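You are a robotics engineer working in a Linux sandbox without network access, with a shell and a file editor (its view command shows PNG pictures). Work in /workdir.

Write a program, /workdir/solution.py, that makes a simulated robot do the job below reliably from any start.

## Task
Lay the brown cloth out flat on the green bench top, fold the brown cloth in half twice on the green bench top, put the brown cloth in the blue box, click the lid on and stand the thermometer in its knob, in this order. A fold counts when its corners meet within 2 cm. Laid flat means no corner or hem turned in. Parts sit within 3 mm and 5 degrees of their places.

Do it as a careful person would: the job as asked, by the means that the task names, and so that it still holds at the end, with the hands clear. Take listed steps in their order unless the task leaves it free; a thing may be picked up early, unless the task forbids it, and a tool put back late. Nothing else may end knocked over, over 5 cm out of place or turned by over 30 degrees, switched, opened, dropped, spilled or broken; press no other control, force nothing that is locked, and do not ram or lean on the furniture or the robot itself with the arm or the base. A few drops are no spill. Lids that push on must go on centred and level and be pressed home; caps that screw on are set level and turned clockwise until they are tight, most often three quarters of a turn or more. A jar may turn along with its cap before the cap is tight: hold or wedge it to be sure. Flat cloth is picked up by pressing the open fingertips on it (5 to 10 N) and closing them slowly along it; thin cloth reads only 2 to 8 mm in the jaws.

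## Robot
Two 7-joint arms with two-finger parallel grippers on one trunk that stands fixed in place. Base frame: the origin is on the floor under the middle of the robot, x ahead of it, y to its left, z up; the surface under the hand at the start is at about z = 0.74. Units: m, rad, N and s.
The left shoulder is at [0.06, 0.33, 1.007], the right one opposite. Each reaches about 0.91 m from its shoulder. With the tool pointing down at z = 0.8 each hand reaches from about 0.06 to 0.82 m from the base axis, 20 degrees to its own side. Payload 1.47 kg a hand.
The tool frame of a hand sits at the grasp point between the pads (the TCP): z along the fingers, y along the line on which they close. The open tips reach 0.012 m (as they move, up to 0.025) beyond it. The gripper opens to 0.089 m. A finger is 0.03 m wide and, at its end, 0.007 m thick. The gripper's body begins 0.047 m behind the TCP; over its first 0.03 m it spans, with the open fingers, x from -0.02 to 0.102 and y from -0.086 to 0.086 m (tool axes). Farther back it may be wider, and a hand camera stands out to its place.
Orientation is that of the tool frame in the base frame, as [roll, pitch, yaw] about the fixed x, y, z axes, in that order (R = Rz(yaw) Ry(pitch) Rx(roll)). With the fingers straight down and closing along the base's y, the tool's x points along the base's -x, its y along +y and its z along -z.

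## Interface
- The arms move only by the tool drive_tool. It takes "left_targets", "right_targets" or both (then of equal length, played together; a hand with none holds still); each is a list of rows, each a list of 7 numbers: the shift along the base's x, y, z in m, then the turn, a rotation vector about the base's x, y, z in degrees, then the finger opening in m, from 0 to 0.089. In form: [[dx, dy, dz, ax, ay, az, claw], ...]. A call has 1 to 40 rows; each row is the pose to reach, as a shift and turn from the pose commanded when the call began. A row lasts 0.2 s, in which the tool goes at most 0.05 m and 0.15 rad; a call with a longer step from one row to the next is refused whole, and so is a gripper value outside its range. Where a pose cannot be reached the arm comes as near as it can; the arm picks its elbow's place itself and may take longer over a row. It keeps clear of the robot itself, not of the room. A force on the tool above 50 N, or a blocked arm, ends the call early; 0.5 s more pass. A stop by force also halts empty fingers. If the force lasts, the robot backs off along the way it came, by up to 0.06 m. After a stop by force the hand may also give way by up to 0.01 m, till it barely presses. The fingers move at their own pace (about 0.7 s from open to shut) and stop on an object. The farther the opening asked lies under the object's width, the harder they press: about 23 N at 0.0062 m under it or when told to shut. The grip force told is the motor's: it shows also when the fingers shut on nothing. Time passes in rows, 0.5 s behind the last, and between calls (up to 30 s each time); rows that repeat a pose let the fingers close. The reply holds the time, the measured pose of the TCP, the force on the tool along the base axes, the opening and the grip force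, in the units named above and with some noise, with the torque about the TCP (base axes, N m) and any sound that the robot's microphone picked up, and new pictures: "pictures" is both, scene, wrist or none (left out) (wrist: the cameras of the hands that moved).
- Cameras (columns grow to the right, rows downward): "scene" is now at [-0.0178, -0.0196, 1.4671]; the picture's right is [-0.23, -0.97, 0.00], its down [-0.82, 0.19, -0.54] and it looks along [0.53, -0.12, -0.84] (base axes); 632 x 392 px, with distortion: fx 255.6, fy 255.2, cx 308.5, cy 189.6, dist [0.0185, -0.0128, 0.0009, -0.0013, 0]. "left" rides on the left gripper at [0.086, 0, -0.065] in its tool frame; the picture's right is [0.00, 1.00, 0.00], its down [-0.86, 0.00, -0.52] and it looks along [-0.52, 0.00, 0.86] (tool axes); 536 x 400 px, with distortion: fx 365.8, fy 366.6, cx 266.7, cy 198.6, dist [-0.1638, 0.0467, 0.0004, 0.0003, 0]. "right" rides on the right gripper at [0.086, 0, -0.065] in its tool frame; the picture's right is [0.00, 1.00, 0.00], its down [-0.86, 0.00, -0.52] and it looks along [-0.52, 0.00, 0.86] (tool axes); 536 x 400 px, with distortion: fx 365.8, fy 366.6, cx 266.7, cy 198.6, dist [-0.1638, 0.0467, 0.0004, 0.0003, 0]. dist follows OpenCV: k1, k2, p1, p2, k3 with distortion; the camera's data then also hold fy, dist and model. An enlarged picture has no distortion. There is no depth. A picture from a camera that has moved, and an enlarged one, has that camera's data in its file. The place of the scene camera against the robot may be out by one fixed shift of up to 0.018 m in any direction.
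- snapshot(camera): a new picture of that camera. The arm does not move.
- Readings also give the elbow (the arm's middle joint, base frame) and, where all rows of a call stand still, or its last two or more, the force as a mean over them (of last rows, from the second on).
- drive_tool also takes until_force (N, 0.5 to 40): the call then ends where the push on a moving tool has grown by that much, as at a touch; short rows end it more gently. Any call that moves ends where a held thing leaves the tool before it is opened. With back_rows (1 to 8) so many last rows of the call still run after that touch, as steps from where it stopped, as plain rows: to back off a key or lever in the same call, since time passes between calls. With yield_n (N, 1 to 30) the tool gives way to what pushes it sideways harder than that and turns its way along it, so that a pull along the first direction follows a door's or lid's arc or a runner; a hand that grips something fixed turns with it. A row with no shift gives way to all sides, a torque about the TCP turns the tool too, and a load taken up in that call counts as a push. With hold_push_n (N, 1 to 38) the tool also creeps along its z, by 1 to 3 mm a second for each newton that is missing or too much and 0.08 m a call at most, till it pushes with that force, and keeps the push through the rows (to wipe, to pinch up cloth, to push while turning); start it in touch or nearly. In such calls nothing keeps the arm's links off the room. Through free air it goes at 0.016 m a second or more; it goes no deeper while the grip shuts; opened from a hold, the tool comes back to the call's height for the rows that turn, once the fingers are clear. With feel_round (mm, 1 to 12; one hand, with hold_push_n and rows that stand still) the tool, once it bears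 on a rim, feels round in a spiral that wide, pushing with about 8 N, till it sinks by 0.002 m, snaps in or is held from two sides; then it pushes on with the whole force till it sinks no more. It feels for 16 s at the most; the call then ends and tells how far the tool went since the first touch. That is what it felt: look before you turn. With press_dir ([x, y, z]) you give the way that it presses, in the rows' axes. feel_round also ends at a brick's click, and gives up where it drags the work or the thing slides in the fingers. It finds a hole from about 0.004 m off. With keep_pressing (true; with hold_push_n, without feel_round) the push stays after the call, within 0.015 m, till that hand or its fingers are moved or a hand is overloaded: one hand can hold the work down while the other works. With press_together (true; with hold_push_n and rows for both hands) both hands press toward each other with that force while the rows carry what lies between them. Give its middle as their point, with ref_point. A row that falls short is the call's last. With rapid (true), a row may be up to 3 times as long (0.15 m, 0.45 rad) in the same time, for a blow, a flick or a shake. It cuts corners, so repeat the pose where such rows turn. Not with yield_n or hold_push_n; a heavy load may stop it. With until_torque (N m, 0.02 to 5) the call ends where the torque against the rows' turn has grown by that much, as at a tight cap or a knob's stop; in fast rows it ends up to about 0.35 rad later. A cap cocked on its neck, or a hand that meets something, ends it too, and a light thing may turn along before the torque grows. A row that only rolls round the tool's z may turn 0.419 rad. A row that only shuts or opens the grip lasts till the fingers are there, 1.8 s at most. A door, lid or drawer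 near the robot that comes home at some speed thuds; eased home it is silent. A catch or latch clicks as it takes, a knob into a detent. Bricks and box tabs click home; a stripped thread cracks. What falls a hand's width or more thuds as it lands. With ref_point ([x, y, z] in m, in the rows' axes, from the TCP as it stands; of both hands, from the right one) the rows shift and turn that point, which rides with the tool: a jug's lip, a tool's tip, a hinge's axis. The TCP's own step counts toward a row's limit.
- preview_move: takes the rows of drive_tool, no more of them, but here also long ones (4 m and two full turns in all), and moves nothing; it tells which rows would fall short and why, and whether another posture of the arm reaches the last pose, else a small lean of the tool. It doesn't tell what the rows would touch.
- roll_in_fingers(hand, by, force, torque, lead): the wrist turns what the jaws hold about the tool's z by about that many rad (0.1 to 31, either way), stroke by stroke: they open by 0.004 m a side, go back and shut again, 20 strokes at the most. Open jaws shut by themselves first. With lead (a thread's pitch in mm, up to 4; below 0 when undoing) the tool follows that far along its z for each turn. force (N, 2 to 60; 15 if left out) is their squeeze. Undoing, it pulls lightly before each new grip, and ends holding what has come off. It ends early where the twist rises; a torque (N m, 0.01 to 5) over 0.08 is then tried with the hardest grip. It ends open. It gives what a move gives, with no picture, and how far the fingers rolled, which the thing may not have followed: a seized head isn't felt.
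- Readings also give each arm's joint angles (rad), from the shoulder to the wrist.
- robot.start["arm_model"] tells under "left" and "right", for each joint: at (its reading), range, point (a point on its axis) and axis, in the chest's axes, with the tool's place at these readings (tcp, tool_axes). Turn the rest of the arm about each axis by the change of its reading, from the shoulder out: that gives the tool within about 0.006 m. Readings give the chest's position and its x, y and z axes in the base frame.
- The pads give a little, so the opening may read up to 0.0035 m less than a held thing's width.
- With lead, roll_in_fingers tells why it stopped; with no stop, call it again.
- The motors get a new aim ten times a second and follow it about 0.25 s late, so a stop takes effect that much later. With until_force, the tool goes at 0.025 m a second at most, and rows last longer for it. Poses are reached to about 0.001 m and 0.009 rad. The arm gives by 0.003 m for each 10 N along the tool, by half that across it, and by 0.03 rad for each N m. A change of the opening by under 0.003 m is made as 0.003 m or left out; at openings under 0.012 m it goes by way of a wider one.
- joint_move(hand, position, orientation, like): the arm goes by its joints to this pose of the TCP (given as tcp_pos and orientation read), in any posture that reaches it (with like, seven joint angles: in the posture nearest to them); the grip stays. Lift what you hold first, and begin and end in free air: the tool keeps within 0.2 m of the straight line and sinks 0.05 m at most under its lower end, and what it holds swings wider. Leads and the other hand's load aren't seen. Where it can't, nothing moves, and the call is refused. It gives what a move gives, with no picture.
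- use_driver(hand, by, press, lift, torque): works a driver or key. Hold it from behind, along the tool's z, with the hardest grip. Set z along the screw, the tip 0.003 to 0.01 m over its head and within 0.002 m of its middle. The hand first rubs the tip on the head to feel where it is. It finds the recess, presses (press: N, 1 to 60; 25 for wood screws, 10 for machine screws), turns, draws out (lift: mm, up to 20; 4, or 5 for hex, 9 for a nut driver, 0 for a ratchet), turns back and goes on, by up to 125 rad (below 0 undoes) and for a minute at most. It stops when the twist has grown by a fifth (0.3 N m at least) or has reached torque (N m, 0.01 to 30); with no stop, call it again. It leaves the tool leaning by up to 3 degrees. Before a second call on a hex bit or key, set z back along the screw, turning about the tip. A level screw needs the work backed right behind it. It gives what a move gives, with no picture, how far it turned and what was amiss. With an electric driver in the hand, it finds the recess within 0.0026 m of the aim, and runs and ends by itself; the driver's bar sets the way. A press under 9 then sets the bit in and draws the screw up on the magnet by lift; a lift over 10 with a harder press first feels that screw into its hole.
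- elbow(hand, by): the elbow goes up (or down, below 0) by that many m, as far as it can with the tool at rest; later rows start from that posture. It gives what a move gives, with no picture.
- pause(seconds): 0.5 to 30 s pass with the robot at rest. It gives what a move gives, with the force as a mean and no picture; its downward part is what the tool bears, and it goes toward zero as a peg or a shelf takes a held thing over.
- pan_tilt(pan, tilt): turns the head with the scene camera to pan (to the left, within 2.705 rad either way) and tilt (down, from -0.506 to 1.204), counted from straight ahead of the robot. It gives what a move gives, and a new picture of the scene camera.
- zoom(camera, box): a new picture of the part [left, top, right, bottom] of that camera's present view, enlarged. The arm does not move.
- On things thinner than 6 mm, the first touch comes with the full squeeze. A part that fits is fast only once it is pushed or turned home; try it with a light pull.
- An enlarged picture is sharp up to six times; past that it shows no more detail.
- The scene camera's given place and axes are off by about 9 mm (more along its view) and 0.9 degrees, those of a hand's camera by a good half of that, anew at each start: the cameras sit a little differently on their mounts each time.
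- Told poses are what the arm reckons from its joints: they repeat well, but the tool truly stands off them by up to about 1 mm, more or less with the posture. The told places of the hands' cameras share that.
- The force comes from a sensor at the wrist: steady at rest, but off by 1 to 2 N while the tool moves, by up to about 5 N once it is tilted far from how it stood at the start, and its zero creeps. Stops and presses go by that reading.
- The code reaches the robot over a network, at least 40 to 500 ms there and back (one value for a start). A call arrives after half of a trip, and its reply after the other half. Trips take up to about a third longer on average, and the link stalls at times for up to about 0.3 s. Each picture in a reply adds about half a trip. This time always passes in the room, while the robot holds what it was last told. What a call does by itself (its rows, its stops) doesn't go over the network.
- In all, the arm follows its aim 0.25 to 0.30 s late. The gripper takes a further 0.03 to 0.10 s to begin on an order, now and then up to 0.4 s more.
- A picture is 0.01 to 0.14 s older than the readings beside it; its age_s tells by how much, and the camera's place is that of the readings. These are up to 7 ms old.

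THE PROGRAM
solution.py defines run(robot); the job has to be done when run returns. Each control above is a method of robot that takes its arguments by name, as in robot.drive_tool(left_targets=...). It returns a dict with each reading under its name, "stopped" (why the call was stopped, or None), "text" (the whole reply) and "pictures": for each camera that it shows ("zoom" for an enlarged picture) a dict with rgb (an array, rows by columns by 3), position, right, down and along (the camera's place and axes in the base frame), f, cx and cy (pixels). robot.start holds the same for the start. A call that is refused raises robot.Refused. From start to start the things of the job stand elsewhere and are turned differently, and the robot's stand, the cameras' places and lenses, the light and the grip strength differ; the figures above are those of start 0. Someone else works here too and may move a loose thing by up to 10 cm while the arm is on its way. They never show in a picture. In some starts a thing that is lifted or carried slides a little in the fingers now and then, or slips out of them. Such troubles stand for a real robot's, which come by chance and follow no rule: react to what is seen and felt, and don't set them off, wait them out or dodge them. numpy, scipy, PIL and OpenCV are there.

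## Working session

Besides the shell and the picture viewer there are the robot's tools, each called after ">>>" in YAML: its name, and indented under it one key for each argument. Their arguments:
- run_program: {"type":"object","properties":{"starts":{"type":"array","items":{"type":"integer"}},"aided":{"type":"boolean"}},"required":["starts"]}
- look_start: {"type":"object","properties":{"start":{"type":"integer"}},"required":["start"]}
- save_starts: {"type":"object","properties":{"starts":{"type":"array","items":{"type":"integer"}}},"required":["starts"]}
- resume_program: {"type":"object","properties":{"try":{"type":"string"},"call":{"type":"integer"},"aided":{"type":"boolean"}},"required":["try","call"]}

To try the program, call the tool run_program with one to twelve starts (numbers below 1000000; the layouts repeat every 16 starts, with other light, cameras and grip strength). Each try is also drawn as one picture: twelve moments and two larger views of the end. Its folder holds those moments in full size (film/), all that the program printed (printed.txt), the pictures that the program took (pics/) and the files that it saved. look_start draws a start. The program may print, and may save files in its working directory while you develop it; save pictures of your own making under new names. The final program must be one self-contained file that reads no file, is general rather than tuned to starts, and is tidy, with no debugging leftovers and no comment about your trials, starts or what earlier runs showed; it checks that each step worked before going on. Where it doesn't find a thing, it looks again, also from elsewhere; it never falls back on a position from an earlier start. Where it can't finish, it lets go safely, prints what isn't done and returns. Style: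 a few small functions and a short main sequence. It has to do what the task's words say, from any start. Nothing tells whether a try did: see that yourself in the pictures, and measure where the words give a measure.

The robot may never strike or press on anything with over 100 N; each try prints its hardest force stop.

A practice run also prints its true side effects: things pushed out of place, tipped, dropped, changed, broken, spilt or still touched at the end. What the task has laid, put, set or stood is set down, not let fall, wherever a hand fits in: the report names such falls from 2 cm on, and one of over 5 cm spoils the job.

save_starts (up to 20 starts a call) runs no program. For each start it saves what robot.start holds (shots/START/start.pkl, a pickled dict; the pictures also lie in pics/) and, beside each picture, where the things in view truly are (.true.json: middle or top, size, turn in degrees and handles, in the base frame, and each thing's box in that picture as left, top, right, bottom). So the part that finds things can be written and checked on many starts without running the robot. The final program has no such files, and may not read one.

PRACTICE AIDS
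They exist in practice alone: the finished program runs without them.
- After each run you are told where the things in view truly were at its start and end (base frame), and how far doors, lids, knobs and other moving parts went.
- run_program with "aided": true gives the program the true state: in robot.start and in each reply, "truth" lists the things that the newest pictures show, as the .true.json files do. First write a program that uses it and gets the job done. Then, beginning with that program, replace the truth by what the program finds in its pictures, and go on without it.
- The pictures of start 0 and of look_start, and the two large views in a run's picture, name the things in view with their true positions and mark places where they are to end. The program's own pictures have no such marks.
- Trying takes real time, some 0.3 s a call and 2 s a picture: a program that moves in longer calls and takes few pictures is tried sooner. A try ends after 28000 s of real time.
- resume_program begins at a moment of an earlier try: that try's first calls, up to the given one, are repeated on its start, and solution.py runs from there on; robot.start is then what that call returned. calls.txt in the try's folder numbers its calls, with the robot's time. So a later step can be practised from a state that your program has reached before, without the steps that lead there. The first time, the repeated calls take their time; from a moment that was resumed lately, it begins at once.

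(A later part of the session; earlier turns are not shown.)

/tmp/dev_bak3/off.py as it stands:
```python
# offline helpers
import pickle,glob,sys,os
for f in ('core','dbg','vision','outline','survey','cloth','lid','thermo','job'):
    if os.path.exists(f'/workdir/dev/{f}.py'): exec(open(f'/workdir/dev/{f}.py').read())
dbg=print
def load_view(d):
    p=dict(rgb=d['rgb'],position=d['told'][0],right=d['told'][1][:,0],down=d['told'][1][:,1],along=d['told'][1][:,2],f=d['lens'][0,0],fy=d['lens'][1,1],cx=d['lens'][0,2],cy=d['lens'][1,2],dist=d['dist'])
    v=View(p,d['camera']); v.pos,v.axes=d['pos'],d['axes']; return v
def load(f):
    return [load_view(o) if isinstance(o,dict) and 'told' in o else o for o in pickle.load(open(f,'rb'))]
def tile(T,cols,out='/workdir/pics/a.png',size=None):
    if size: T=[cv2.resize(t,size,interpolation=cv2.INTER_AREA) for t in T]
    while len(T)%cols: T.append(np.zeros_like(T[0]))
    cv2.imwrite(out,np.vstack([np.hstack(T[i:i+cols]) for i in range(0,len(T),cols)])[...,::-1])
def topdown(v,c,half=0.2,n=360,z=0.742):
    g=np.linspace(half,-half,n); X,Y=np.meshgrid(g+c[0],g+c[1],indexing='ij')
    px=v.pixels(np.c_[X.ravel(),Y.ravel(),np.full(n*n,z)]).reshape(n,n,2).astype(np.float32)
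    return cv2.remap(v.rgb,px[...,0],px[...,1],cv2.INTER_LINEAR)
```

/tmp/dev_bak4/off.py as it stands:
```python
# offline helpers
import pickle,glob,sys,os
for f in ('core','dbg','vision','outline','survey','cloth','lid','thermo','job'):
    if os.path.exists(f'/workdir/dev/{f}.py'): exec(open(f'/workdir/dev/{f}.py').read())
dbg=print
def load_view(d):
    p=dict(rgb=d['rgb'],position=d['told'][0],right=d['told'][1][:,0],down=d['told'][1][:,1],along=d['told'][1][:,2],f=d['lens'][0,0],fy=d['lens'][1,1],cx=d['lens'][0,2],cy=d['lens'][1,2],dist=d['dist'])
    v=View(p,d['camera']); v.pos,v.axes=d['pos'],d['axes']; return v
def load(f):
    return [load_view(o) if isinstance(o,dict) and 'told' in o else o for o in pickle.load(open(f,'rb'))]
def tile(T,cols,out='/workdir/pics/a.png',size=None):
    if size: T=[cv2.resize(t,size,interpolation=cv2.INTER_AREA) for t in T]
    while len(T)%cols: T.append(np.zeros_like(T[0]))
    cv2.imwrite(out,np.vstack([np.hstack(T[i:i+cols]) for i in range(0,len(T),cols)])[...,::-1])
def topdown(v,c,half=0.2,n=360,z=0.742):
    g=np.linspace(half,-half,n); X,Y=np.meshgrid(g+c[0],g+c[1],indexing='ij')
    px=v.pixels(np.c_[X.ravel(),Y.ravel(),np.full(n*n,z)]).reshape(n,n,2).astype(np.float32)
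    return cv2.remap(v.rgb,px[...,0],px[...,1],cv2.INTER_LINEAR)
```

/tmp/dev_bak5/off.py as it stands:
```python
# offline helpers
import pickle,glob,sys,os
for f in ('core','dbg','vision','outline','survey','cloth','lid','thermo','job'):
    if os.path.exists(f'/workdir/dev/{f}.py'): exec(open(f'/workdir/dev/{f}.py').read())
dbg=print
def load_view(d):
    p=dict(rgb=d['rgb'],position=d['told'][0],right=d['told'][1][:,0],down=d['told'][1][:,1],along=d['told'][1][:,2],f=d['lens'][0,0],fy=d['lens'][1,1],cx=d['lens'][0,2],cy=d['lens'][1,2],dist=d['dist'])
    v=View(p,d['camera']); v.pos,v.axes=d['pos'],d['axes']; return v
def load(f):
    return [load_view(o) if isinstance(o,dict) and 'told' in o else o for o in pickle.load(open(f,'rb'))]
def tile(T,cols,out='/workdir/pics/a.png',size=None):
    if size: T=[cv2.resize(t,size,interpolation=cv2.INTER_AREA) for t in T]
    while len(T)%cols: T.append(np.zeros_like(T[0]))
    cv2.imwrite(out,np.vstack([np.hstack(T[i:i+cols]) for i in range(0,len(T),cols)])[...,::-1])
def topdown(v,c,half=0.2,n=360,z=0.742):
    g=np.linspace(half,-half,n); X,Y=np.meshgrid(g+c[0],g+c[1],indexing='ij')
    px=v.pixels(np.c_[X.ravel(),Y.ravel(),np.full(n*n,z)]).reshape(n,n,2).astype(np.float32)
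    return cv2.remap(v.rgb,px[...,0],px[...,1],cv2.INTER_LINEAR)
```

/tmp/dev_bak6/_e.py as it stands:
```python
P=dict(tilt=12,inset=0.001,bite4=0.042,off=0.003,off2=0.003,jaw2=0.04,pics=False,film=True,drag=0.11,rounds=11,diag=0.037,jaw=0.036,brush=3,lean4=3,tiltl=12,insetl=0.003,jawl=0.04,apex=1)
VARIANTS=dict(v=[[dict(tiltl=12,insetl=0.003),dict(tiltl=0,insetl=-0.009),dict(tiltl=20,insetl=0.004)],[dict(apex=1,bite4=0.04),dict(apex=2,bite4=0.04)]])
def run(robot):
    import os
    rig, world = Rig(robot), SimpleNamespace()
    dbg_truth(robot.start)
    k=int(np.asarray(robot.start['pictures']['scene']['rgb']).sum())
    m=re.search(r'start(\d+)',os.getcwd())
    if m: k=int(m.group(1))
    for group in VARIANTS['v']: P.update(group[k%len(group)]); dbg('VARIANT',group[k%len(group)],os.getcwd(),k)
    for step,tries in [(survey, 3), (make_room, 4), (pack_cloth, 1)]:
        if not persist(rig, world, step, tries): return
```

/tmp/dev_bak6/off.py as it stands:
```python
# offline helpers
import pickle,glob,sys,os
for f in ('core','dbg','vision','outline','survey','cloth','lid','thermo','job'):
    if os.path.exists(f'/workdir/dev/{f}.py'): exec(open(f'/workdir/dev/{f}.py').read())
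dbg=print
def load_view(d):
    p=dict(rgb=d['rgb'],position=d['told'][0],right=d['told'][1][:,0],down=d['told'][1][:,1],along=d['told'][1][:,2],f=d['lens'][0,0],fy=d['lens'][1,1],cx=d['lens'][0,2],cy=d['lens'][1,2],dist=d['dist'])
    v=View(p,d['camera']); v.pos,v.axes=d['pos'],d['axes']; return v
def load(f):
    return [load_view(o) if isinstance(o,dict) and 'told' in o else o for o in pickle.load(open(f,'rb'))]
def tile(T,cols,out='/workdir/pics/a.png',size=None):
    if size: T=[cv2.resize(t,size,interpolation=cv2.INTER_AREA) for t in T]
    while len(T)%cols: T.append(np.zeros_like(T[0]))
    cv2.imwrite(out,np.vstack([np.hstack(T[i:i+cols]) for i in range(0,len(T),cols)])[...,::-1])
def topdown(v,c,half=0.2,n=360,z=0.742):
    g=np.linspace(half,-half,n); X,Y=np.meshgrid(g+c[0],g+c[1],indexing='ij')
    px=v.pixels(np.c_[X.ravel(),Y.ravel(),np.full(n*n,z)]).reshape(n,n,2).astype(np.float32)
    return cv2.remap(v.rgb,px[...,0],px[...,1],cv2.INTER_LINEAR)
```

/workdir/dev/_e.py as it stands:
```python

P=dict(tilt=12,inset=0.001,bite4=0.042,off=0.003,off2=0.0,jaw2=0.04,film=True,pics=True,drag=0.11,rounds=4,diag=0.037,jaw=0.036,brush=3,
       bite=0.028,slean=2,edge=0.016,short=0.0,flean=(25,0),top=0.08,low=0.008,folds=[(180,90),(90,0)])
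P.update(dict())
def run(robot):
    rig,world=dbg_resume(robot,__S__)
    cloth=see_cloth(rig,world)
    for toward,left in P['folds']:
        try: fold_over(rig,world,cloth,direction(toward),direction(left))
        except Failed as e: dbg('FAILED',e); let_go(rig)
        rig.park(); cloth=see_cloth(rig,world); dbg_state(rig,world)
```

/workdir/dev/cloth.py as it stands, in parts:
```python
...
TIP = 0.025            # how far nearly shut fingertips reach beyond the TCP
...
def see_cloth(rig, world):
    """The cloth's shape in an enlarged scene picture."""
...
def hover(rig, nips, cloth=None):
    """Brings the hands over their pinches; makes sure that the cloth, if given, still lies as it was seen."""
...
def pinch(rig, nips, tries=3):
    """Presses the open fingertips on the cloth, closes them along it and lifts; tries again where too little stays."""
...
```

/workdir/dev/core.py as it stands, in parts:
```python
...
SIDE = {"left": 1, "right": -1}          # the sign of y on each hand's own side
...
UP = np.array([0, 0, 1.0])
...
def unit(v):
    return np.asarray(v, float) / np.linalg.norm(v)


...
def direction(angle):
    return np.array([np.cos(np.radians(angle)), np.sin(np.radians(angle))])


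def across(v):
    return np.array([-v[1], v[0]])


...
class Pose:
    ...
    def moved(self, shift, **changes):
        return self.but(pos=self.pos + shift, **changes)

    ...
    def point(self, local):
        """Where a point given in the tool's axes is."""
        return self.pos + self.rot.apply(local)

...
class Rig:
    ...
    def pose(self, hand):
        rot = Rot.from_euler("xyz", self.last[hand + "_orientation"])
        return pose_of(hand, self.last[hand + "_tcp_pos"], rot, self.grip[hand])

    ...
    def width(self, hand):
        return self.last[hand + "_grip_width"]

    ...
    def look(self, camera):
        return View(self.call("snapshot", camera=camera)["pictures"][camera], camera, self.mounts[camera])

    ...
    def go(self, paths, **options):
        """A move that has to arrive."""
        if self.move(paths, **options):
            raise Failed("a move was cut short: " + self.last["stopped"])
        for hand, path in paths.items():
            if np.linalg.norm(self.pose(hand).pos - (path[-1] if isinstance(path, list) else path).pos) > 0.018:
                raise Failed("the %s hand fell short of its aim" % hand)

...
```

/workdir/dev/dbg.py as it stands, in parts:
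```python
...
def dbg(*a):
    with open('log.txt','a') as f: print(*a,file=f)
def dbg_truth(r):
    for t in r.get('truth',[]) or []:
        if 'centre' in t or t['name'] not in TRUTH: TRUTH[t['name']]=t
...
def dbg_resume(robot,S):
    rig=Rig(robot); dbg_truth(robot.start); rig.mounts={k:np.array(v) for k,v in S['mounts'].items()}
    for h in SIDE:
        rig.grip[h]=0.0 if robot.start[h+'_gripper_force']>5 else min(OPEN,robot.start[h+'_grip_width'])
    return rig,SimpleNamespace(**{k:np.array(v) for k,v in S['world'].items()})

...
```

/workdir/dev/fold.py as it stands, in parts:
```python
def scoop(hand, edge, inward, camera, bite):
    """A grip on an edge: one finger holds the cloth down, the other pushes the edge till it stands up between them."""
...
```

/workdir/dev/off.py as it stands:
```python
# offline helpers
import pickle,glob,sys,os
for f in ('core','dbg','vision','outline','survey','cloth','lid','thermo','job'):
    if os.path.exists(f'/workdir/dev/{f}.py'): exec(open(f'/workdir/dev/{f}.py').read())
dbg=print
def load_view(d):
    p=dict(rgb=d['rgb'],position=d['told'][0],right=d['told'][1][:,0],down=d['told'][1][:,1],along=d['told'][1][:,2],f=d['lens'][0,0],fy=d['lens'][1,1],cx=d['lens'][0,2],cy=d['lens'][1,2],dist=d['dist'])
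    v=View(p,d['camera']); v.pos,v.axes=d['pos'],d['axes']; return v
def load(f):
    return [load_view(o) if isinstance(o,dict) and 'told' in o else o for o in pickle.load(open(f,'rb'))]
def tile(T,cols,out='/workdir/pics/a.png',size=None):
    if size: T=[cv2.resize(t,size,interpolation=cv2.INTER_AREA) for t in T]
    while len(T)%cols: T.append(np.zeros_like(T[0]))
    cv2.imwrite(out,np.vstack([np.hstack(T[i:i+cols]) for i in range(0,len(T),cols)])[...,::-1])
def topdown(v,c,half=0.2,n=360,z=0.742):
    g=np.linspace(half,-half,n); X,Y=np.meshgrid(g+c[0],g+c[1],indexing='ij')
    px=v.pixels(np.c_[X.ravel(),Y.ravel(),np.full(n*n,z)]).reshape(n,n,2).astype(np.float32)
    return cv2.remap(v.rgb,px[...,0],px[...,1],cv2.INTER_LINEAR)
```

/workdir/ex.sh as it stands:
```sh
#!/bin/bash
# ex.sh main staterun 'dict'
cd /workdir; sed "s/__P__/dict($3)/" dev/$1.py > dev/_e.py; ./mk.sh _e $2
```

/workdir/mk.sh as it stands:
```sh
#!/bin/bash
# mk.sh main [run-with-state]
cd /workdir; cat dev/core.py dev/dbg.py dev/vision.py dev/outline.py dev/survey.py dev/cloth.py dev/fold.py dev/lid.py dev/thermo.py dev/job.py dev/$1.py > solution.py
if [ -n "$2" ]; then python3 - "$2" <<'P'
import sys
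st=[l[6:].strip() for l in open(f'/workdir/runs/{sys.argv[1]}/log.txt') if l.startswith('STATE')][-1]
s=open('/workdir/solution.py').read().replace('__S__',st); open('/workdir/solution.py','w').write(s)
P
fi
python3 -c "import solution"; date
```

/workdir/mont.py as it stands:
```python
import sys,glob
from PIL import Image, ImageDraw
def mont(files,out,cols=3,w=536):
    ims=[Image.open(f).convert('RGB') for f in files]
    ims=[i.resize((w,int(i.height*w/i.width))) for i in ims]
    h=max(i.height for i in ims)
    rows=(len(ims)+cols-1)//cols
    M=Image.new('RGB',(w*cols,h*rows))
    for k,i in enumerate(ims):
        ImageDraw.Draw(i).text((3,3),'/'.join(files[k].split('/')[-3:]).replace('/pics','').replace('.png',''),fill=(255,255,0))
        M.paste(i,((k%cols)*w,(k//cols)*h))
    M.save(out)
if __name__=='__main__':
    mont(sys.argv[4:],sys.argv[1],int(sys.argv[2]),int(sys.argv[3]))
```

```bash
cd /workdir; R=$(ls runs | tail -1); grep -v STATE runs/$R/log.txt | cut -c1-260; python3 mont.py pics/a.png 7 270 $(ls runs/$R/pics/*.png | tail -36 | grep -v scene)
```

```text
[2] look<see_cloth snapshot t=138.6 taken
[3] zoom<see_cloth zoom t=138.6 3.51 times
   TRUE cloth  [[0.691, 0.261, 0.741], [0.71, -0.064, 0.743], [0.392, -0.089, 0.741], [0.369, 0.227, 0.75]] 0.98 0.75 d [325, 318, 316, 323, 460, 448]
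   SEEN sides [0.3207 0.3252 0.324  0.32  ] blunt 0.0056 dent 0.0050 bulge 0.0041 area 1.015
   FOLD {'left': array([0.6872, 0.244 ]), 'right': array([ 0.7053, -0.0487])} [np.float64(0.6330385035032888), np.float64(0.703985237180204)]
[4] go<hover<fold_over  t=143.6 | l [0.6884, 0.243, 0.8054] y93 l[-2, 0] F[0.1, 0.0, -0.2] w0.0397 | r [0.7064, -0.049, 0.8072] y-86 l[-2, 0] F[0.1, 0.1, 0.3] w0.0397
[5] look<hover<fold_over snapshot t=143.6 taken
   stray 0
   TRUE cloth hover  0.98 0.75 d [325, 318, 316, 323, 460, 448]
[6] go<pinch<fold_over  t=145.4 | l [0.6883, 0.2446, 0.771] y93 l[-2, 0] F[0.1, 0.1, 0.1] w0.0397 | r [0.706, -0.0489, 0.7713] y-86 l[-2, 0] F[0.3, 0.2, 0.3] w0.0397
[7] press<pinch<fold_over  t=147.4 | l [0.6892, 0.2441, 0.7646] y93 l[-2, 0] F[-1.3, 0.0, 7.4] w0.04 | r [0.7069, -0.0486, 0.7646] y-86 l[-2, 0] F[-1.7, -1.4, 8.8] w0.04
[8] press<pinch<fold_over  t=150.6 | l [0.6714, 0.2432, 0.7657] y94 l[-1, 0] F[1.5, 0.1, 7.8] w0.0026 | r [0.6885, -0.0485, 0.7658] y-86 l[-2, 0] F[1.9, -0.1, 7.4] w0.0026
[9] pinch<fold_over  t=152.7 | l [0.6687, 0.2432, 0.7797] y94 l[-2, 0] F[0.1, -0.4, -0.1] w0.0026 | r [0.6859, -0.05, 0.7776] y-86 l[-2, 0] F[0.1, 0.4, 0.7] w0.0026
   TRUE cloth  [[0.667, 0.254, 0.752], [0.69, -0.057, 0.744], [0.394, -0.086, 0.741], [0.373, 0.231, 0.75]] 0.9 0.764 d [311, 297, 317, 294, 436, 428]
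[10] go<fold_over  t=155.9 | l [0.5029, 0.2269, 0.8445] y94 l[9, 0] F[-0.4, -0.3, -0.4] w0.0026 | r [0.5227, -0.0666, 0.8454] y-86 l[9, 1] F[0.3, 0.4, 0.6] w0.0026
   TRUE cloth  [[0.507, 0.238, 0.816], [0.535, -0.073, 0.814], [0.391, -0.085, 0.741], [0.374, 0.231, 0.75]] 0.59 0.832 d [312, 161, 316, 148, 351, 349]
[11] go<fold_over  t=158.8 | l [0.3907, 0.2147, 0.7714] y95 l[25, 2] F[0.0, -0.3, -0.1] w0.0019 | r [0.4113, -0.0783, 0.7699] y-85 l[25, 2] F[0.3, 0.3, 0.2] w0.0026
   TRUE cloth  [[0.402, 0.227, 0.745], [0.433, -0.084, 0.746], [0.37, -0.091, 0.741], [0.36, 0.226, 0.75]] 0.54 0.758 d [312, 63, 317, 42, 319, 318]
[12] go<slip_off<fold_over  t=160.4 | l [0.3909, 0.2146, 0.7715] y95 l[25, 2] F[-0.2, 0.0, -0.1] w0.0179 | r [0.4116, -0.0781, 0.7704] y-85 l[25, 2] F[0.7, -0.1, 2.1] w0.0179
[13] go<slip_off<fold_over  t=162.7 | l [0.3573, 0.2131, 0.8307] y94 l[25, 2] F[-0.3, 0.0, -0.3] w0.0179 | r [0.3778, -0.081, 0.8296] y-85 l[25, 2] F[0.4, -0.3, 0.2] w0.0182
[14] park  t=165.6 | l [0.3496, 0.4388, 1.1001] y90 l[0, 0] F[-0.1, -0.2, -0.2] w0.089 q[1.1, -1.1, -0.7, 2.1, -0.7, 1.9, -1.1] | r [0.3499, -0.4396, 1.1002] y-90 l[0, 0] F[-0.2, -0.4, 0.4] w0.089 q[2.2, 0.6, -2.8, 2.2, 0.2, 1.6, -2.2]
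[15] reset_posture<park joint_move t=169.0 | r [0.3501, -0.4394, 1.1003] y-90 l[0, 0] F[0.4, -0.1, 0.2] w0.089 q[0.6, -0.7, -0.6, 2.2, -0.4, 1.6, -1.5]
[16] look<see_cloth snapshot t=169.0 taken
[17] zoom<see_cloth zoom t=169.0 4.13 times
   TRUE cloth  [[0.391, 0.226, 0.749], [0.402, -0.082, 0.758], [0.356, -0.088, 0.741], [0.36, 0.227, 0.747]] 0.54 0.758 d [308, 49, 315, 31, 316, 312]
   SEEN sides [0.1729 0.3305 0.1732 0.3185] blunt 0.0045 dent 0.0034 bulge 0.0048 area 0.547
   FOLD {'left': array([ 0.5165, -0.0896]), 'right': array([ 0.3757, -0.0829])} [np.float64(0.6200156843366801), np.float64(0.4008749572633883)]
[18] go<hover<fold_over  t=174.4 | l [0.5172, -0.0899, 0.8062] y177 l[0, 2] F[0.1, 0.1, -0.2] w0.0397 | r [0.3757, -0.0848, 0.8056] y-3 l[0, 2] F[0.3, -0.3, 0.6] w0.0403
[19] look<hover<fold_over snapshot t=174.4 taken
   stray 0
   TRUE cloth hover  0.54 0.758 d [308, 49, 315, 31, 316, 312]
[20] go<pinch<fold_over  t=175.9 | l [0.5163, -0.0905, 0.7716] y178 l[0, 2] F[0.1, -0.1, 0.2] w0.0397 | r [0.3755, -0.0839, 0.771] y-3 l[0, 2] F[0.1, -0.1, 0.7] w0.0403
[21] press<pinch<fold_over  t=177.9 | l [0.5171, -0.0917, 0.7654] y178 l[0, 2] F[-1.4, 1.5, 8.1] w0.04 | r [0.3759, -0.0829, 0.7646] y-3 l[0, 2] F[-0.6, -0.9, 8.2] w0.0403
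[22] press<pinch<fold_over  t=181.2 | l [0.5182, -0.074, 0.7668] y177 l[0, 2] F[-0.5, -1.8, 8.4] w0.007 | r [0.3778, -0.0637, 0.7661] y-3 l[0, 2] F[0.4, -1.6, 7.2] w0.0029
[23] pinch<fold_over  t=182.4 | l [0.5169, -0.0709, 0.7805] y177 l[0, 2] F[-0.3, 0.1, -0.3] w0.0051 | r [0.3762, -0.0639, 0.7821] y-3 l[0, 2] F[0.7, -0.2, 0.5] w0.0029
   TRUE cloth  [[0.393, 0.224, 0.749], [0.392, -0.065, 0.782], [0.363, -0.063, 0.777], [0.363, 0.226, 0.747]] 0.5 0.782 d [290, 29, 290, 30, 289, 294]
[24] go<fold_over  t=185.8 | l [0.5211, 0.0944, 0.8452] y180 l[0, 0] F[-0.1, 0.1, -0.3] w0.0051 | r [0.381, 0.0954, 0.845] y-1 l[0, 0] F[0.8, -0.1, 0.5] w0.0029
   TRUE cloth  [[0.393, 0.224, 0.749], [0.397, 0.095, 0.845], [0.368, 0.096, 0.84], [0.363, 0.226, 0.747]] 0.33 0.845 d [160, 29, 159, 30, 159, 167]
[25] go<fold_over  t=188.5 | l [0.5243, 0.204, 0.7729] y181 l[0, 0] F[-0.7, -0.6, 1.2] w0.0051 | r [0.3833, 0.2002, 0.7738] y1 l[0, 0] F[0.4, -0.5, 0.6] w0.0029
   TRUE cloth  [[0.392, 0.232, 0.747], [0.399, 0.201, 0.773], [0.37, 0.2, 0.769], [0.362, 0.229, 0.748]] 0.27 0.773 d [41, 29, 36, 30, 44, 52]
[26] go<slip_off<fold_over  t=189.9 | l [0.524, 0.2041, 0.7728] y181 l[0, 0] F[-0.1, 0.2, -0.1] w0.0179 | r [0.3829, 0.2002, 0.7736] y1 l[0, 0] F[0.0, -0.3, 0.4] w0.0176
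[27] go<slip_off<fold_over  t=191.5 | l [0.5241, 0.2366, 0.7767] y181 l[0, 0] F[-0.2, -0.1, -0.2] w0.0179 | r [0.3828, 0.2209, 0.7755] y1 l[0, 0] F[0.2, -0.3, 0.4] w0.0176 right hand SHORT: row 3 (row 3: the arm would meet the other arm; short by 0.013 m and 0
FAILED the left hand fell short of its aim
[28] park  t=196.6 | l [0.3499, 0.4404, 1.1003] y90 l[0, 0] F[-0.1, -0.1, -0.1] w0.089 q[-1.9, 1.2, 2.4, 2.1, -0.8, 2.0, -1.0] | r [0.3502, -0.4395, 1.1009] y-90 l[0, 0] F[0.1, -0.5, 0.5] w0.0883 q[0.8, -0.9, -0.7, 2.1, -0.5, 1.7, -1.4]
[29] reset_posture<park joint_move t=200.7 | l [0.3503, 0.4399, 1.0999] y90 l[0, 0] F[-0.1, 0.0, -0.1] w0.089 q[0.6, -0.7, -0.6, 2.1, -0.4, 1.6, -1.5]
[30] look<see_cloth snapshot t=200.7 taken
[31] zoom<see_cloth zoom t=200.7 5.19 times
   TRUE cloth  [[0.392, 0.233, 0.747], [0.397, 0.231, 0.747], [0.365, 0.223, 0.757], [0.363, 0.23, 0.748]] 0.28 0.761 d [5, 34, 11, 29, 30, 34]
   SEEN sides [0.1784 0.1648 0.1746 0.1587] blunt 0.0033 dent 0.0133 bulge 0.0118 area 0.279
```

View /workdir/pics/a.png

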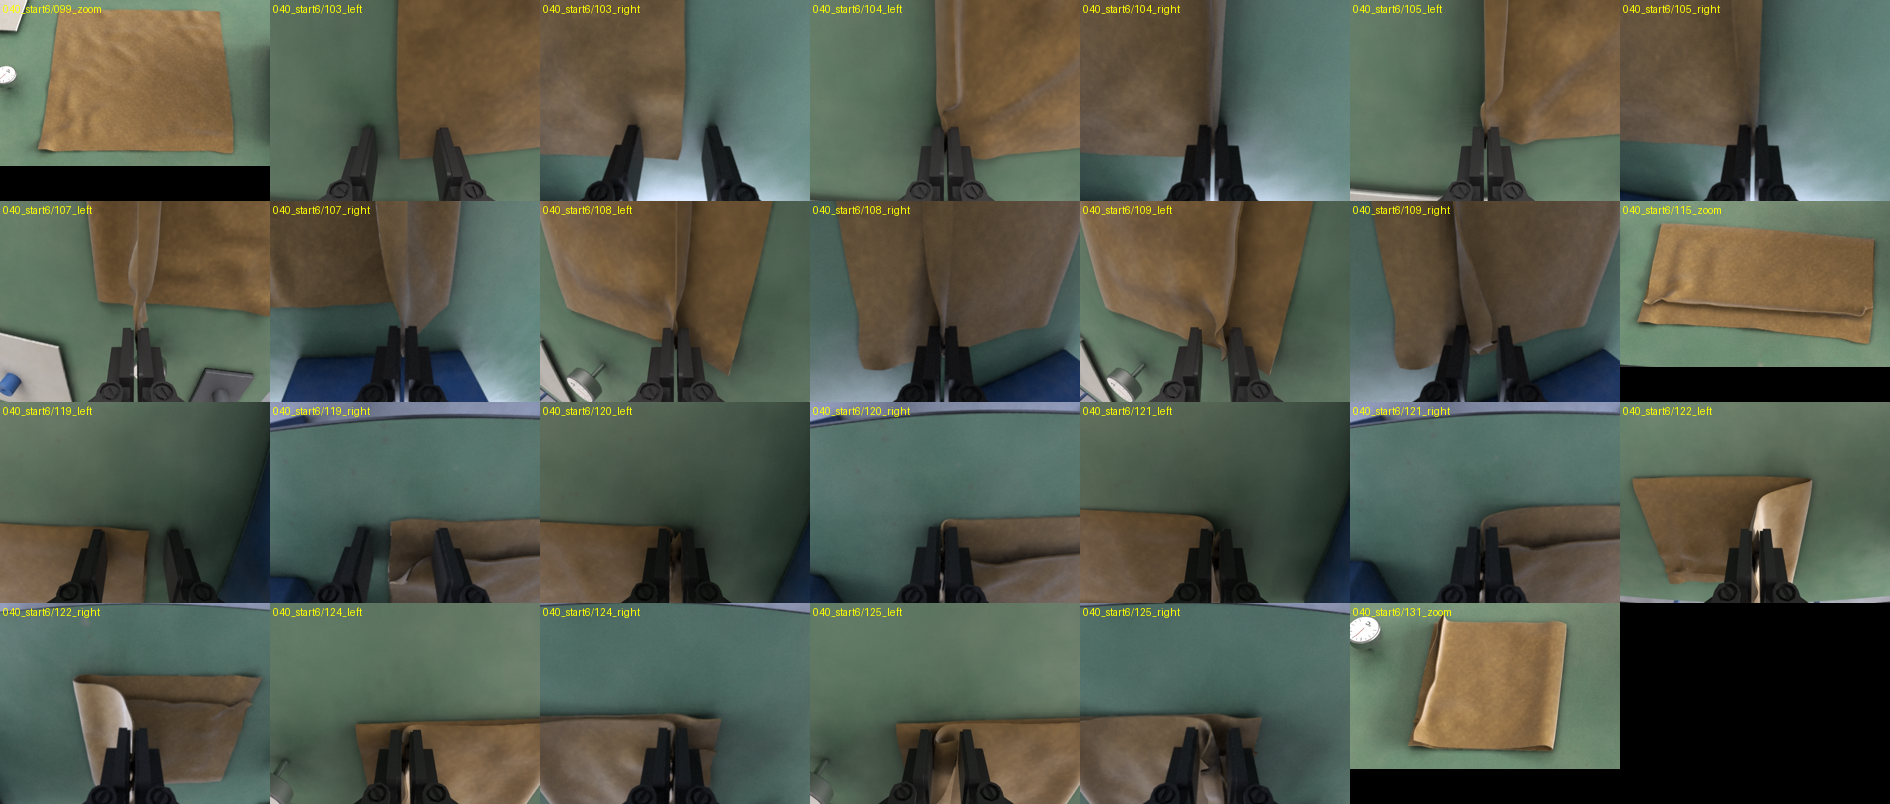

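```bash
cd /workdir && cat > dev/e17.py <<'E'

P=dict(pics=False,slean=2,edge=0.016,sides=[(180,90),(0,90)],close=-1)
P.update(__P__)
def run(robot):
    rig,world=dbg_resume(robot,__S__)
    cloth=see_cloth(rig,world); corners=cloth.corners
    for (toward,left),test in zip(P['sides'],P['tests']):
        toward,left_side=direction(toward),direction(left)
        middles = (corners + np.roll(corners, -1, 0)) / 2
        k = np.argmin((middles - cloth.middle) @ toward / np.linalg.norm(middles - cloth.middle, axis=1))
        ends = sorted([corners[k], corners[k - 3]], key=lambda e: -e @ left_side)
        side=unit(ends[0]-ends[1]); inward = across(side) * np.sign(across(side) @ toward)
        nips={}
        for h,start,(bite,lean) in zip(SIDE,ends,test):
            P['slean']=lean; nips[h]=scoop(h,start - P["edge"] * SIDE[h] * side, inward, P['close'] * SIDE[h] * side, bite/1000)
        hover(rig,nips)
        try: pinch(rig,nips,tries=1)
        except Failed: pass
        rig.look('left'); dbg_truth(rig.last); rig.look('right'); dbg_truth(rig.last)
        K=np.array(TRUTH['brown cloth']['own_corners'])
        for h,t in zip(SIDE,test):
            tip=rig.pose(h).point([0,0,TIP])
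            dbg('RESULT',h,t,'w %.1f'%(rig.width(h)*1000),[np.round(1000*np.array([(c-tip)[:2]@inward,(c-tip)[:2]@side,c[2]-tip[2]])).tolist() for c in K if np.linalg.norm(c-tip)<0.06])
        rig.go({h:[rig.pose(h).moved(-0.008*UP),rig.pose(h).moved(-0.008*UP,grip=0.02),rig.pose(h).moved(0.05*UP,grip=0.02)] for h in SIDE})
E
./ex.sh e17 038_start6 "tests=[[(12,2),(12,2)],[(16,2),(16,2)]]"
```

```text
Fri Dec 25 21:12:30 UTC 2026
```

>>> resume_program:
  try: "038_start6"
  call: 77
  aided: true

```text
start 6: the program ran to its end; ended at 166 s after 18 calls; force stops 0; side effects: none; picture: runs/041_start6/film.png
truly, at the start (base frame, m): brown cloth middle [0.515, 0.082, 0.756], its own corners [[0.569, 0.121, 0.741], [0.618, 0.088, 0.752], [0.45, -0.022, 0.741], [0.506, 0.191, 0.742]], 33% lying open; green bench top top [0.65, 0.05, 0.74], turned -90.0 degrees; blue box top [0.52, -0.275, 0.798], turned -90.0 degrees; thermometer middle [0.492, 0.308, 0.76], turned 58.0 degrees; white lid middle [0.773, 0.264, 0.76], turned -107.0 degrees; blue box middle [0.52, -0.275, 0.791], turned -90.0 degrees; thermometer stand middle [0.38, 0.375, 0.758], turned -90.0 degrees
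truly, at the end (base frame, m): brown cloth middle [0.536, 0.08, 0.741], its own corners [[0.692, 0.25, 0.741], [0.697, -0.074, 0.743], [0.379, -0.086, 0.741], [0.372, 0.233, 0.745]], 98% lying open; green bench top top [0.65, 0.05, 0.74], turned -90.0 degrees; blue box top [0.52, -0.275, 0.798], turned -90.0 degrees; thermometer middle [0.492, 0.308, 0.76], turned 58.0 degrees; white lid middle [0.734, 0.443, 0.76], turned -90.0 degrees; thermometer stand middle [0.38, 0.375, 0.758], turned -90.0 degrees; blue box middle [0.52, -0.275, 0.791], turned -90.0 degrees
```

```bash
cd /workdir && ./ex.sh e17 038_start6 "tests=[[(18,0),(18,5)],[(40,2),(22,10)]]"
```

```text
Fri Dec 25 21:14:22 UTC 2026
```

>>> resume_program:
  try: "038_start6"
  call: 77
  aided: true

```text
start 6: the program crashed; ended at 143 s after 3 calls; force stops 0; side effects: none; picture: runs/042_start6/film.png
truly, at the start (base frame, m): brown cloth middle [0.515, 0.082, 0.756], its own corners [[0.569, 0.121, 0.741], [0.618, 0.088, 0.752], [0.45, -0.022, 0.741], [0.506, 0.191, 0.742]], 33% lying open; green bench top top [0.65, 0.05, 0.74], turned -90.0 degrees; blue box top [0.52, -0.275, 0.798], turned -90.0 degrees; thermometer middle [0.492, 0.308, 0.76], turned 58.0 degrees; white lid middle [0.773, 0.264, 0.76], turned -107.0 degrees; blue box middle [0.52, -0.275, 0.791], turned -90.0 degrees; thermometer stand middle [0.38, 0.375, 0.758], turned -90.0 degrees
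truly, at the end (base frame, m): brown cloth middle [0.542, 0.082, 0.741], its own corners [[0.691, 0.261, 0.741], [0.71, -0.064, 0.743], [0.392, -0.089, 0.741], [0.369, 0.227, 0.75]], 98% lying open; green bench top top [0.65, 0.05, 0.74], turned -90.0 degrees; thermometer middle [0.492, 0.308, 0.76], turned 58.0 degrees; white lid middle [0.734, 0.443, 0.76], turned -90.0 degrees; blue box middle [0.52, -0.275, 0.791], turned -90.0 degrees; thermometer stand middle [0.38, 0.375, 0.758], turned -90.0 degrees
Traceback (most recent call last):
  File "solution.py", line 1609, in run
    hover(rig,nips)
    ~~~~~^^^^^^^^^^
  File "solution.py", line 712, in hover
    rig.go({h: [above(h, n.pose), n.pose.moved([0, 0, 0.04])] for h, n in nips.items()})
    ~~~~~~^^^^^^^^^^^^^^^^^^^^^^^^^^^^^^^^^^^^^^^^^^^^^^^^^^^^^^^^^^^^^^^^^^^^^^^^^^^^^^
  File "solution.py", line 182, in go
    raise Failed("the %s hand fell short of its aim" % hand)
<run_path>.Failed: the right hand fell short of its aim
```

```bash
cd /workdir; for R in $(ls runs | tail -2); do grep "RESULT" runs/$R/log.txt | cut -c1-260; done; python3 mont.py pics/a.png 4 450 $(for R in $(ls runs | tail -2); do ls runs/$R/pics/*.png | tail -4; done)
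```

```text
RESULT left (12, 2) w 0.0 [[-10.0, 15.0, -14.0]]
RESULT right (12, 2) w 0.6 [[-8.0, -15.0, -10.0]]
RESULT left (16, 2) w 1.6 [[-0.0, 13.0, 11.0]]
RESULT right (16, 2) w 0.0 [[-31.0, -8.0, -16.0]]
```

View /workdir/pics/a.png

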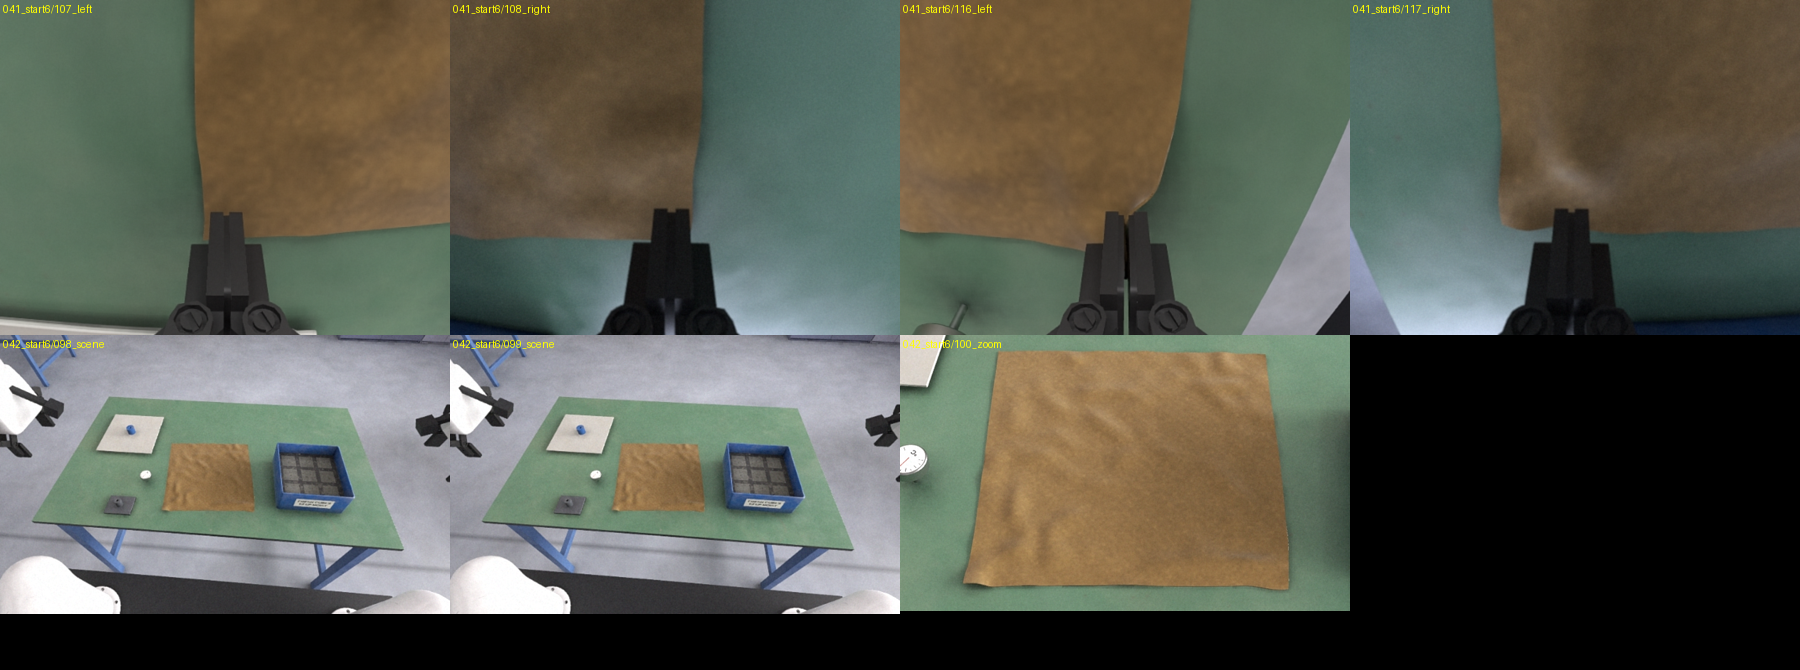

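```bash
cd /workdir && for s in 0 1 8 9 10 11; do echo "== $s"; grep -B6 "FAILED" runs/038_start$s/log.txt | grep -v "STATE\|PREVIEW\|TRUE\|stray\|SEEN\|^--" | cut -c1-250 | grep -v "^\[[0-9]*\] \(press\|look\|park\|zoom\|reset\|go<pinch\|go<hover\)" ; done; python3 dig.py 038 | cut -c1-150 | tail -32
```

```text
== 0
[57] pinch<spread_once<pack_cloth  t=89.8 | r [0.3314, -0.1269, 0.7845] y4 l[0, 0] F[-0.1, 0.2, -0.3] w0.0023
[58] go<through<lift  t=91.5 | l [0.3641, 0.0016, 0.8776] y123 l[-1, -6] F[-0.2, 0.1, 0.0] w0.0 | r [0.3235, -0.1567, 0.8758] y4 l[0, 0] F[-0.1, 0.0, -0.6] w0.0023 stopped in row 5 (left hand): the held thing left the tool; the commanded pose is now 
FAILED a move was cut short: stopped in row 5 (left hand): the held thing left the tool; the commanded pose is now the measured one
== 1
[207] pinch<spread_once<pack_cloth  t=471.2 | r [0.5163, 0.0556, 0.7831] y-45 l[0, 0] F[1.0, 2.7, 0.9] w0.0017
[208] go<through<lift  t=473.1 | l [0.5525, 0.1931, 0.9094] y197 l[0, 0] F[0.9, -0.3, -0.2] w0.0023 | r [0.501, 0.0178, 0.9073] y-45 l[0, 0] F[0.3, -0.3, 0.6] w0.0 stopped in row 7 (right hand): the held thing left the tool; the commanded pose is now
FAILED a move was cut short: stopped in row 7 (right hand): the held thing left the tool; the commanded pose is now the measured one
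[209] trail_out<put_cloth_down<pack_cloth  t=474.8 | r [0.5008, 0.0174, 0.9072] y-46 l[0, 0] F[0.1, -0.4, 0.6] w0.0299
[211] go<through<trail_out  t=485.8 | l [0.3599, -0.0671, 0.7804] y197 l[0, 0] F[0.9, -0.4, 0.6] w0.0023
[212] go<slip_off<trail_out  t=487.2 | l [0.3598, -0.0674, 0.7805] y197 l[0, 0] F[0.9, -0.4, 0.3] w0.0177
[213] go<slip_off<trail_out  t=489.3 | l [0.3446, -0.0817, 0.8405] y197 l[0, 0] F[0.7, -0.5, 0.0] w0.0177
FAILED the cloth does not come out neat
== 8
[57] pinch<spread_once<pack_cloth  t=96.1 | r [0.2926, 0.0085, 0.7827] y10 l[0, 0] F[0.4, 0.5, 0.3] w0.0037
[58] go<through<lift  t=102.9 | l [0.7427, 0.1568, 1.0788] y138 l[22, -7] F[-1.2, -19.8, -0.2] w0.0025 | r [0.733, 0.008, 1.0752] y-13 l[33, 18] F[0.8, 20.6, -0.3] w0.0047
FAILED the left hand fell short of its aim
[107] pinch<spread_once<pack_cloth  t=231.6 | r [0.3578, 0.0247, 0.7813] y-142 l[0, 0] F[0.6, -0.1, 0.2] w0.0025
[108] go<through<lift  t=234.0 | l [0.3048, 0.1396, 0.9243] y35 l[0, 0] F[-0.8, -0.2, -0.3] w0.0025 | r [0.4093, -0.0066, 0.9249] y-145 l[0, 0] F[0.5, 0.2, 0.3] w0.0 stopped in row 8 (right hand): the held thing left the tool; the commanded pose is n
FAILED a move was cut short: stopped in row 8 (right hand): the held thing left the tool; the commanded pose is now the measured one
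[129] pinch<spread_once<pack_cloth  t=288.5 | r [0.5908, 0.1223, 0.7798] y-117 l[0, 0] F[-0.1, -0.3, 0.1] w0.0015
[133] pinch<spread_once<pack_cloth  t=302.4 | r [0.5857, 0.1113, 0.7779] y-117 l[0, 0] F[0.0, 0.0, 0.4] w0.0025
[134] go<through<lift  t=304.9 | l [0.4451, 0.1734, 0.9247] y243 l[0, 0] F[-0.9, -0.4, 0.1] w0.0 | r [0.5964, 0.0815, 0.9258] y-122 l[2, 2] F[0.0, 0.2, 0.2] w0.0025 stopped in row 8 (left hand): the held thing left the tool; the commanded pose is now
FAILED a move was cut short: stopped in row 8 (left hand): the held thing left the tool; the commanded pose is now the measured one
[203] go<brush_corners<pack_cloth  t=476.6 | r [0.4649, 0.0071, 0.7687] y-46 l[-2, -2] F[0.5, 0.2, 0.4] w0.0124
FAILED the cloth does not come out neat
== 9
[54] pinch<spread_once<pack_cloth  t=91.5 | r [0.3596, -0.0796, 0.782] y-124 l[0, 0] F[-0.5, 1.5, 0.1] w0.0023
[55] go<through<lift  t=93.3 | l [0.3138, 0.0463, 0.8906] y-8 l[1, -3] F[-0.1, 0.3, -0.4] w0.0023 | r [0.3729, -0.1163, 0.8908] y-124 l[0, 0] F[0.0, 0.2, -0.3] w0.0 stopped in row 6 (right hand): the held thing left the tool; the commanded pose is no
FAILED a move was cut short: stopped in row 6 (right hand): the held thing left the tool; the commanded pose is now the measured one
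[150] pinch<spread_once<pack_cloth  t=337.3 | l [0.6685, 0.2857, 0.7793] y53 l[0, 0] F[0.6, 0.2, -0.7] w0.0023 | r [0.4203, 0.2641, 0.779] y-227 l[0, 0] F[-0.1, -0.5, 0.1] w0.0017
[151] go<through<lift  t=344.1 | l [0.7547, 0.195, 1.078] y139 l[24, -5] F[0.9, 1.5, -0.4] w0.0023 | r [0.7515, -0.0344, 1.0745] y-141 l[34, 14] F[0.8, 0.3, 0.9] w0.0008
FAILED the cloth has slipped out of the fingers
[201] pinch<spread_once<pack_cloth  t=481.7 | r [0.3605, 0.1162, 0.7824] y-184 l[0, 0] F[0.1, -0.6, -0.1] w0.0027
[202] go<through<lift  t=483.9 | l [0.4042, 0.2599, 0.9242] y-4 l[0, 0] F[1.3, -0.4, -0.2] w0.0023 | r [0.3879, 0.0794, 0.9238] y-184 l[0, 0] F[0.1, -0.8, -0.2] w0.0 stopped in row 8 (right hand): the held thing left the tool; the commanded pose is n
FAILED a move was cut short: stopped in row 8 (right hand): the held thing left the tool; the commanded pose is now the measured one
half 0.1381106085257037
[221] go<through<lay  t=542.9 | l [0.635, 0.2195, 0.7771] y43 l[0, 0] F[0.8, -0.5, -0.2] w0.0017 | r [0.6356, -0.056, 0.7779] y-0 l[0, 0] F[0.1, -0.7, 0.0] w0.0032
[222] go<smooth_out<spread_once  t=545.7 | l [0.6494, 0.233, 0.7671] y43 l[0, 0] F[0.4, -0.9, 4.0] w0.0363 | r [0.6357, -0.0784, 0.777] y-0 l[0, 0] F[0.4, -0.8, 0.0] w0.0399
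   smooth [np.float64(0.0), np.float64(4.0)]
[223] go<smooth_out<spread_once  t=547.2 | l [0.6487, 0.2341, 0.8251] y43 l[0, 0] F[0.7, -0.2, -0.3] w0.0359 | r [0.6354, -0.0778, 0.8369] y-0 l[0, 0] F[0.3, -0.6, -0.1] w0.0397
FAILED the cloth does not come out neat
== 10
STAGE -1 real 199
plans [(np.float64(0.69), array([0.6183, 0.3046]), array([0.3608, 0.2547]), 79, np.float64(-1.0)), (np.float64(1.02), array([0.6183, 0.3046]), array([0.6631, 0.0392]), -9, np.float64(1.0)), (np.float64(3.74), array([0.3608, 0.2547]), array([0.3715, 0
   TAKE {'left': (array([0.6183, 0.3046]), 0.036, 80), 'right': (array([0.3608, 0.2547]), 0.036, 80)} [-1.  0.]
FAILED the left hand fell short of its aim
== 11
[202] pinch<spread_once<pack_cloth  t=448.7 | r [0.576, -0.0384, 0.7829] y-93 l[0, 0] F[-0.3, -0.1, -0.7] w0.0059
[203] go<through<lift  t=450.9 | l [0.5136, 0.098, 0.9344] y-5 l[0, 0] F[0.2, -0.1, -0.1] w0.002 | r [0.6081, -0.0546, 0.9349] y-103 l[0, 0] F[-0.5, -0.5, -0.5] w0.0 stopped in row 7 (right hand): the held thing left the tool; the commanded pose is n
FAILED a move was cut short: stopped in row 7 (right hand): the held thing left the tool; the commanded pose is now the measured one
[206] go<through<trail_out  t=465.2 | l [0.3864, -0.1154, 0.7799] y-5 l[0, 0] F[0.4, -0.2, 0.4] w0.002
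[207] go<slip_off<trail_out  t=466.8 | l [0.3861, -0.1149, 0.78] y-5 l[0, 0] F[0.4, -0.2, 0.3] w0.0179
[208] go<slip_off<trail_out  t=468.9 | l [0.3722, -0.1303, 0.8402] y-5 l[0, 0] F[0.3, -0.1, -0.1] w0.0179
FAILED the cloth does not come out neat
    -> open 0.79 diag 341 z[11, 1, 5, 27] | 019 015 007 | STAGE -1 real 978
    2.7 2.7 FAILED a move was cut short: stopped in row 8 (right hand): the held thing left the tool; the commanded pose is now the measured o
    -> open 0.33 diag 125 z[13, 0, 0, 11] | 042 037 016 | STAGE -1 real 1106
    1.7/3.2 FAILED the cloth does not come out neat
== 038_start10
   VARIANT {'tiltl': 0, 'insetl': -0.009} /workdir/runs/038_start10 10
   VARIANT {'apex': 1, 'bite4': 0.04} /workdir/runs/038_start10 10
    -> open 0.33 diag 220 z[2, 2, 3, 1] | 030 022 022 | STAGE -1 real 62
    1.8 2.4 -> open 0.83 diag 346 z[0, 3, 0, 10] | 013 009 022 | STAGE -3 real 179
    -> open 0.94 diag 393 z[0, 1, 0, 9] | 019 014 009 | STAGE -1 real 199
    FAILED the left hand fell short of its aim
    -> open 0.94 diag 393 z[0, 1, 0, 9] | 019 014 009 | STAGE -1 real 209
    2.4/2.1 -> open 0.99 diag 450 z[4, 1, 0, 0] | 004 005 003 | STAGE 0 real 306
    2.4/2.4 -> pairs 7 | 003 002 007 | STAGE 1 real 431
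    5.6/3.5 -> all 16 | 002 001 003 | STAGE 2 real 597
    3.8 -> box all 41 top 0.824
== 038_start11
   VARIANT {'tiltl': 20, 'insetl': 0.004} /workdir/runs/038_start11 11
   VARIANT {'apex': 2, 'bite4': 0.04} /workdir/runs/038_start11 11
    -> open 0.31 diag 175 z[0, 0, 0, 1] | 026 041 016 | STAGE -1 real 82
    0.0 2.5 4.8 -> open 0.83 diag 352 z[7, 0, 0, 0] | 020 016 019 | STAGE -3 real 273
    -> open 0.95 diag 380 z[8, 0, 0, 2] | 040 030 006 | STAGE -3 real 297
    -> open 0.96 diag 392 z[6, 0, 0, 2] | 038 030 005 | STAGE -1 real 321
    2.0 2.5 -> open 0.78 diag 281 z[8, 6, 0, 6] | 013 012 021 | STAGE -3 real 442
    -> open 0.88 diag 346 z[8, 0, 3, 7] | 016 018 007 | STAGE -3 real 463
    -> open 0.91 diag 371 z[8, 0, 0, 7] | 013 014 005 | STAGE -1 real 485
    3.1/2.0 -> open 0.99 diag 449 z[15, 0, 0, 6] | 009 006 002 | STAGE -2 real 555
    -> open 0.99 diag 452 z[13, 0, 0, 6] | 007 005 001 | STAGE 0 real 600
    2.5/2.5 -> pairs 7 | 006 004 007 | STAGE 1 real 693
    4.5/3.6 -> all 25 | 015 012 013 | STAGE -1 real 833
    2.0 5.9 FAILED a move was cut short: stopped in row 7 (right hand): the held thing left the tool; the commanded pose is now the measured o
    FAILED the cloth does not come out neat
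```

```bash
cd /workdir && python3 /tmp/seq.py 8 236 038_start8 038_start9 038_start0:1-3 038_start11:1-6
```

```text
(no output)
```

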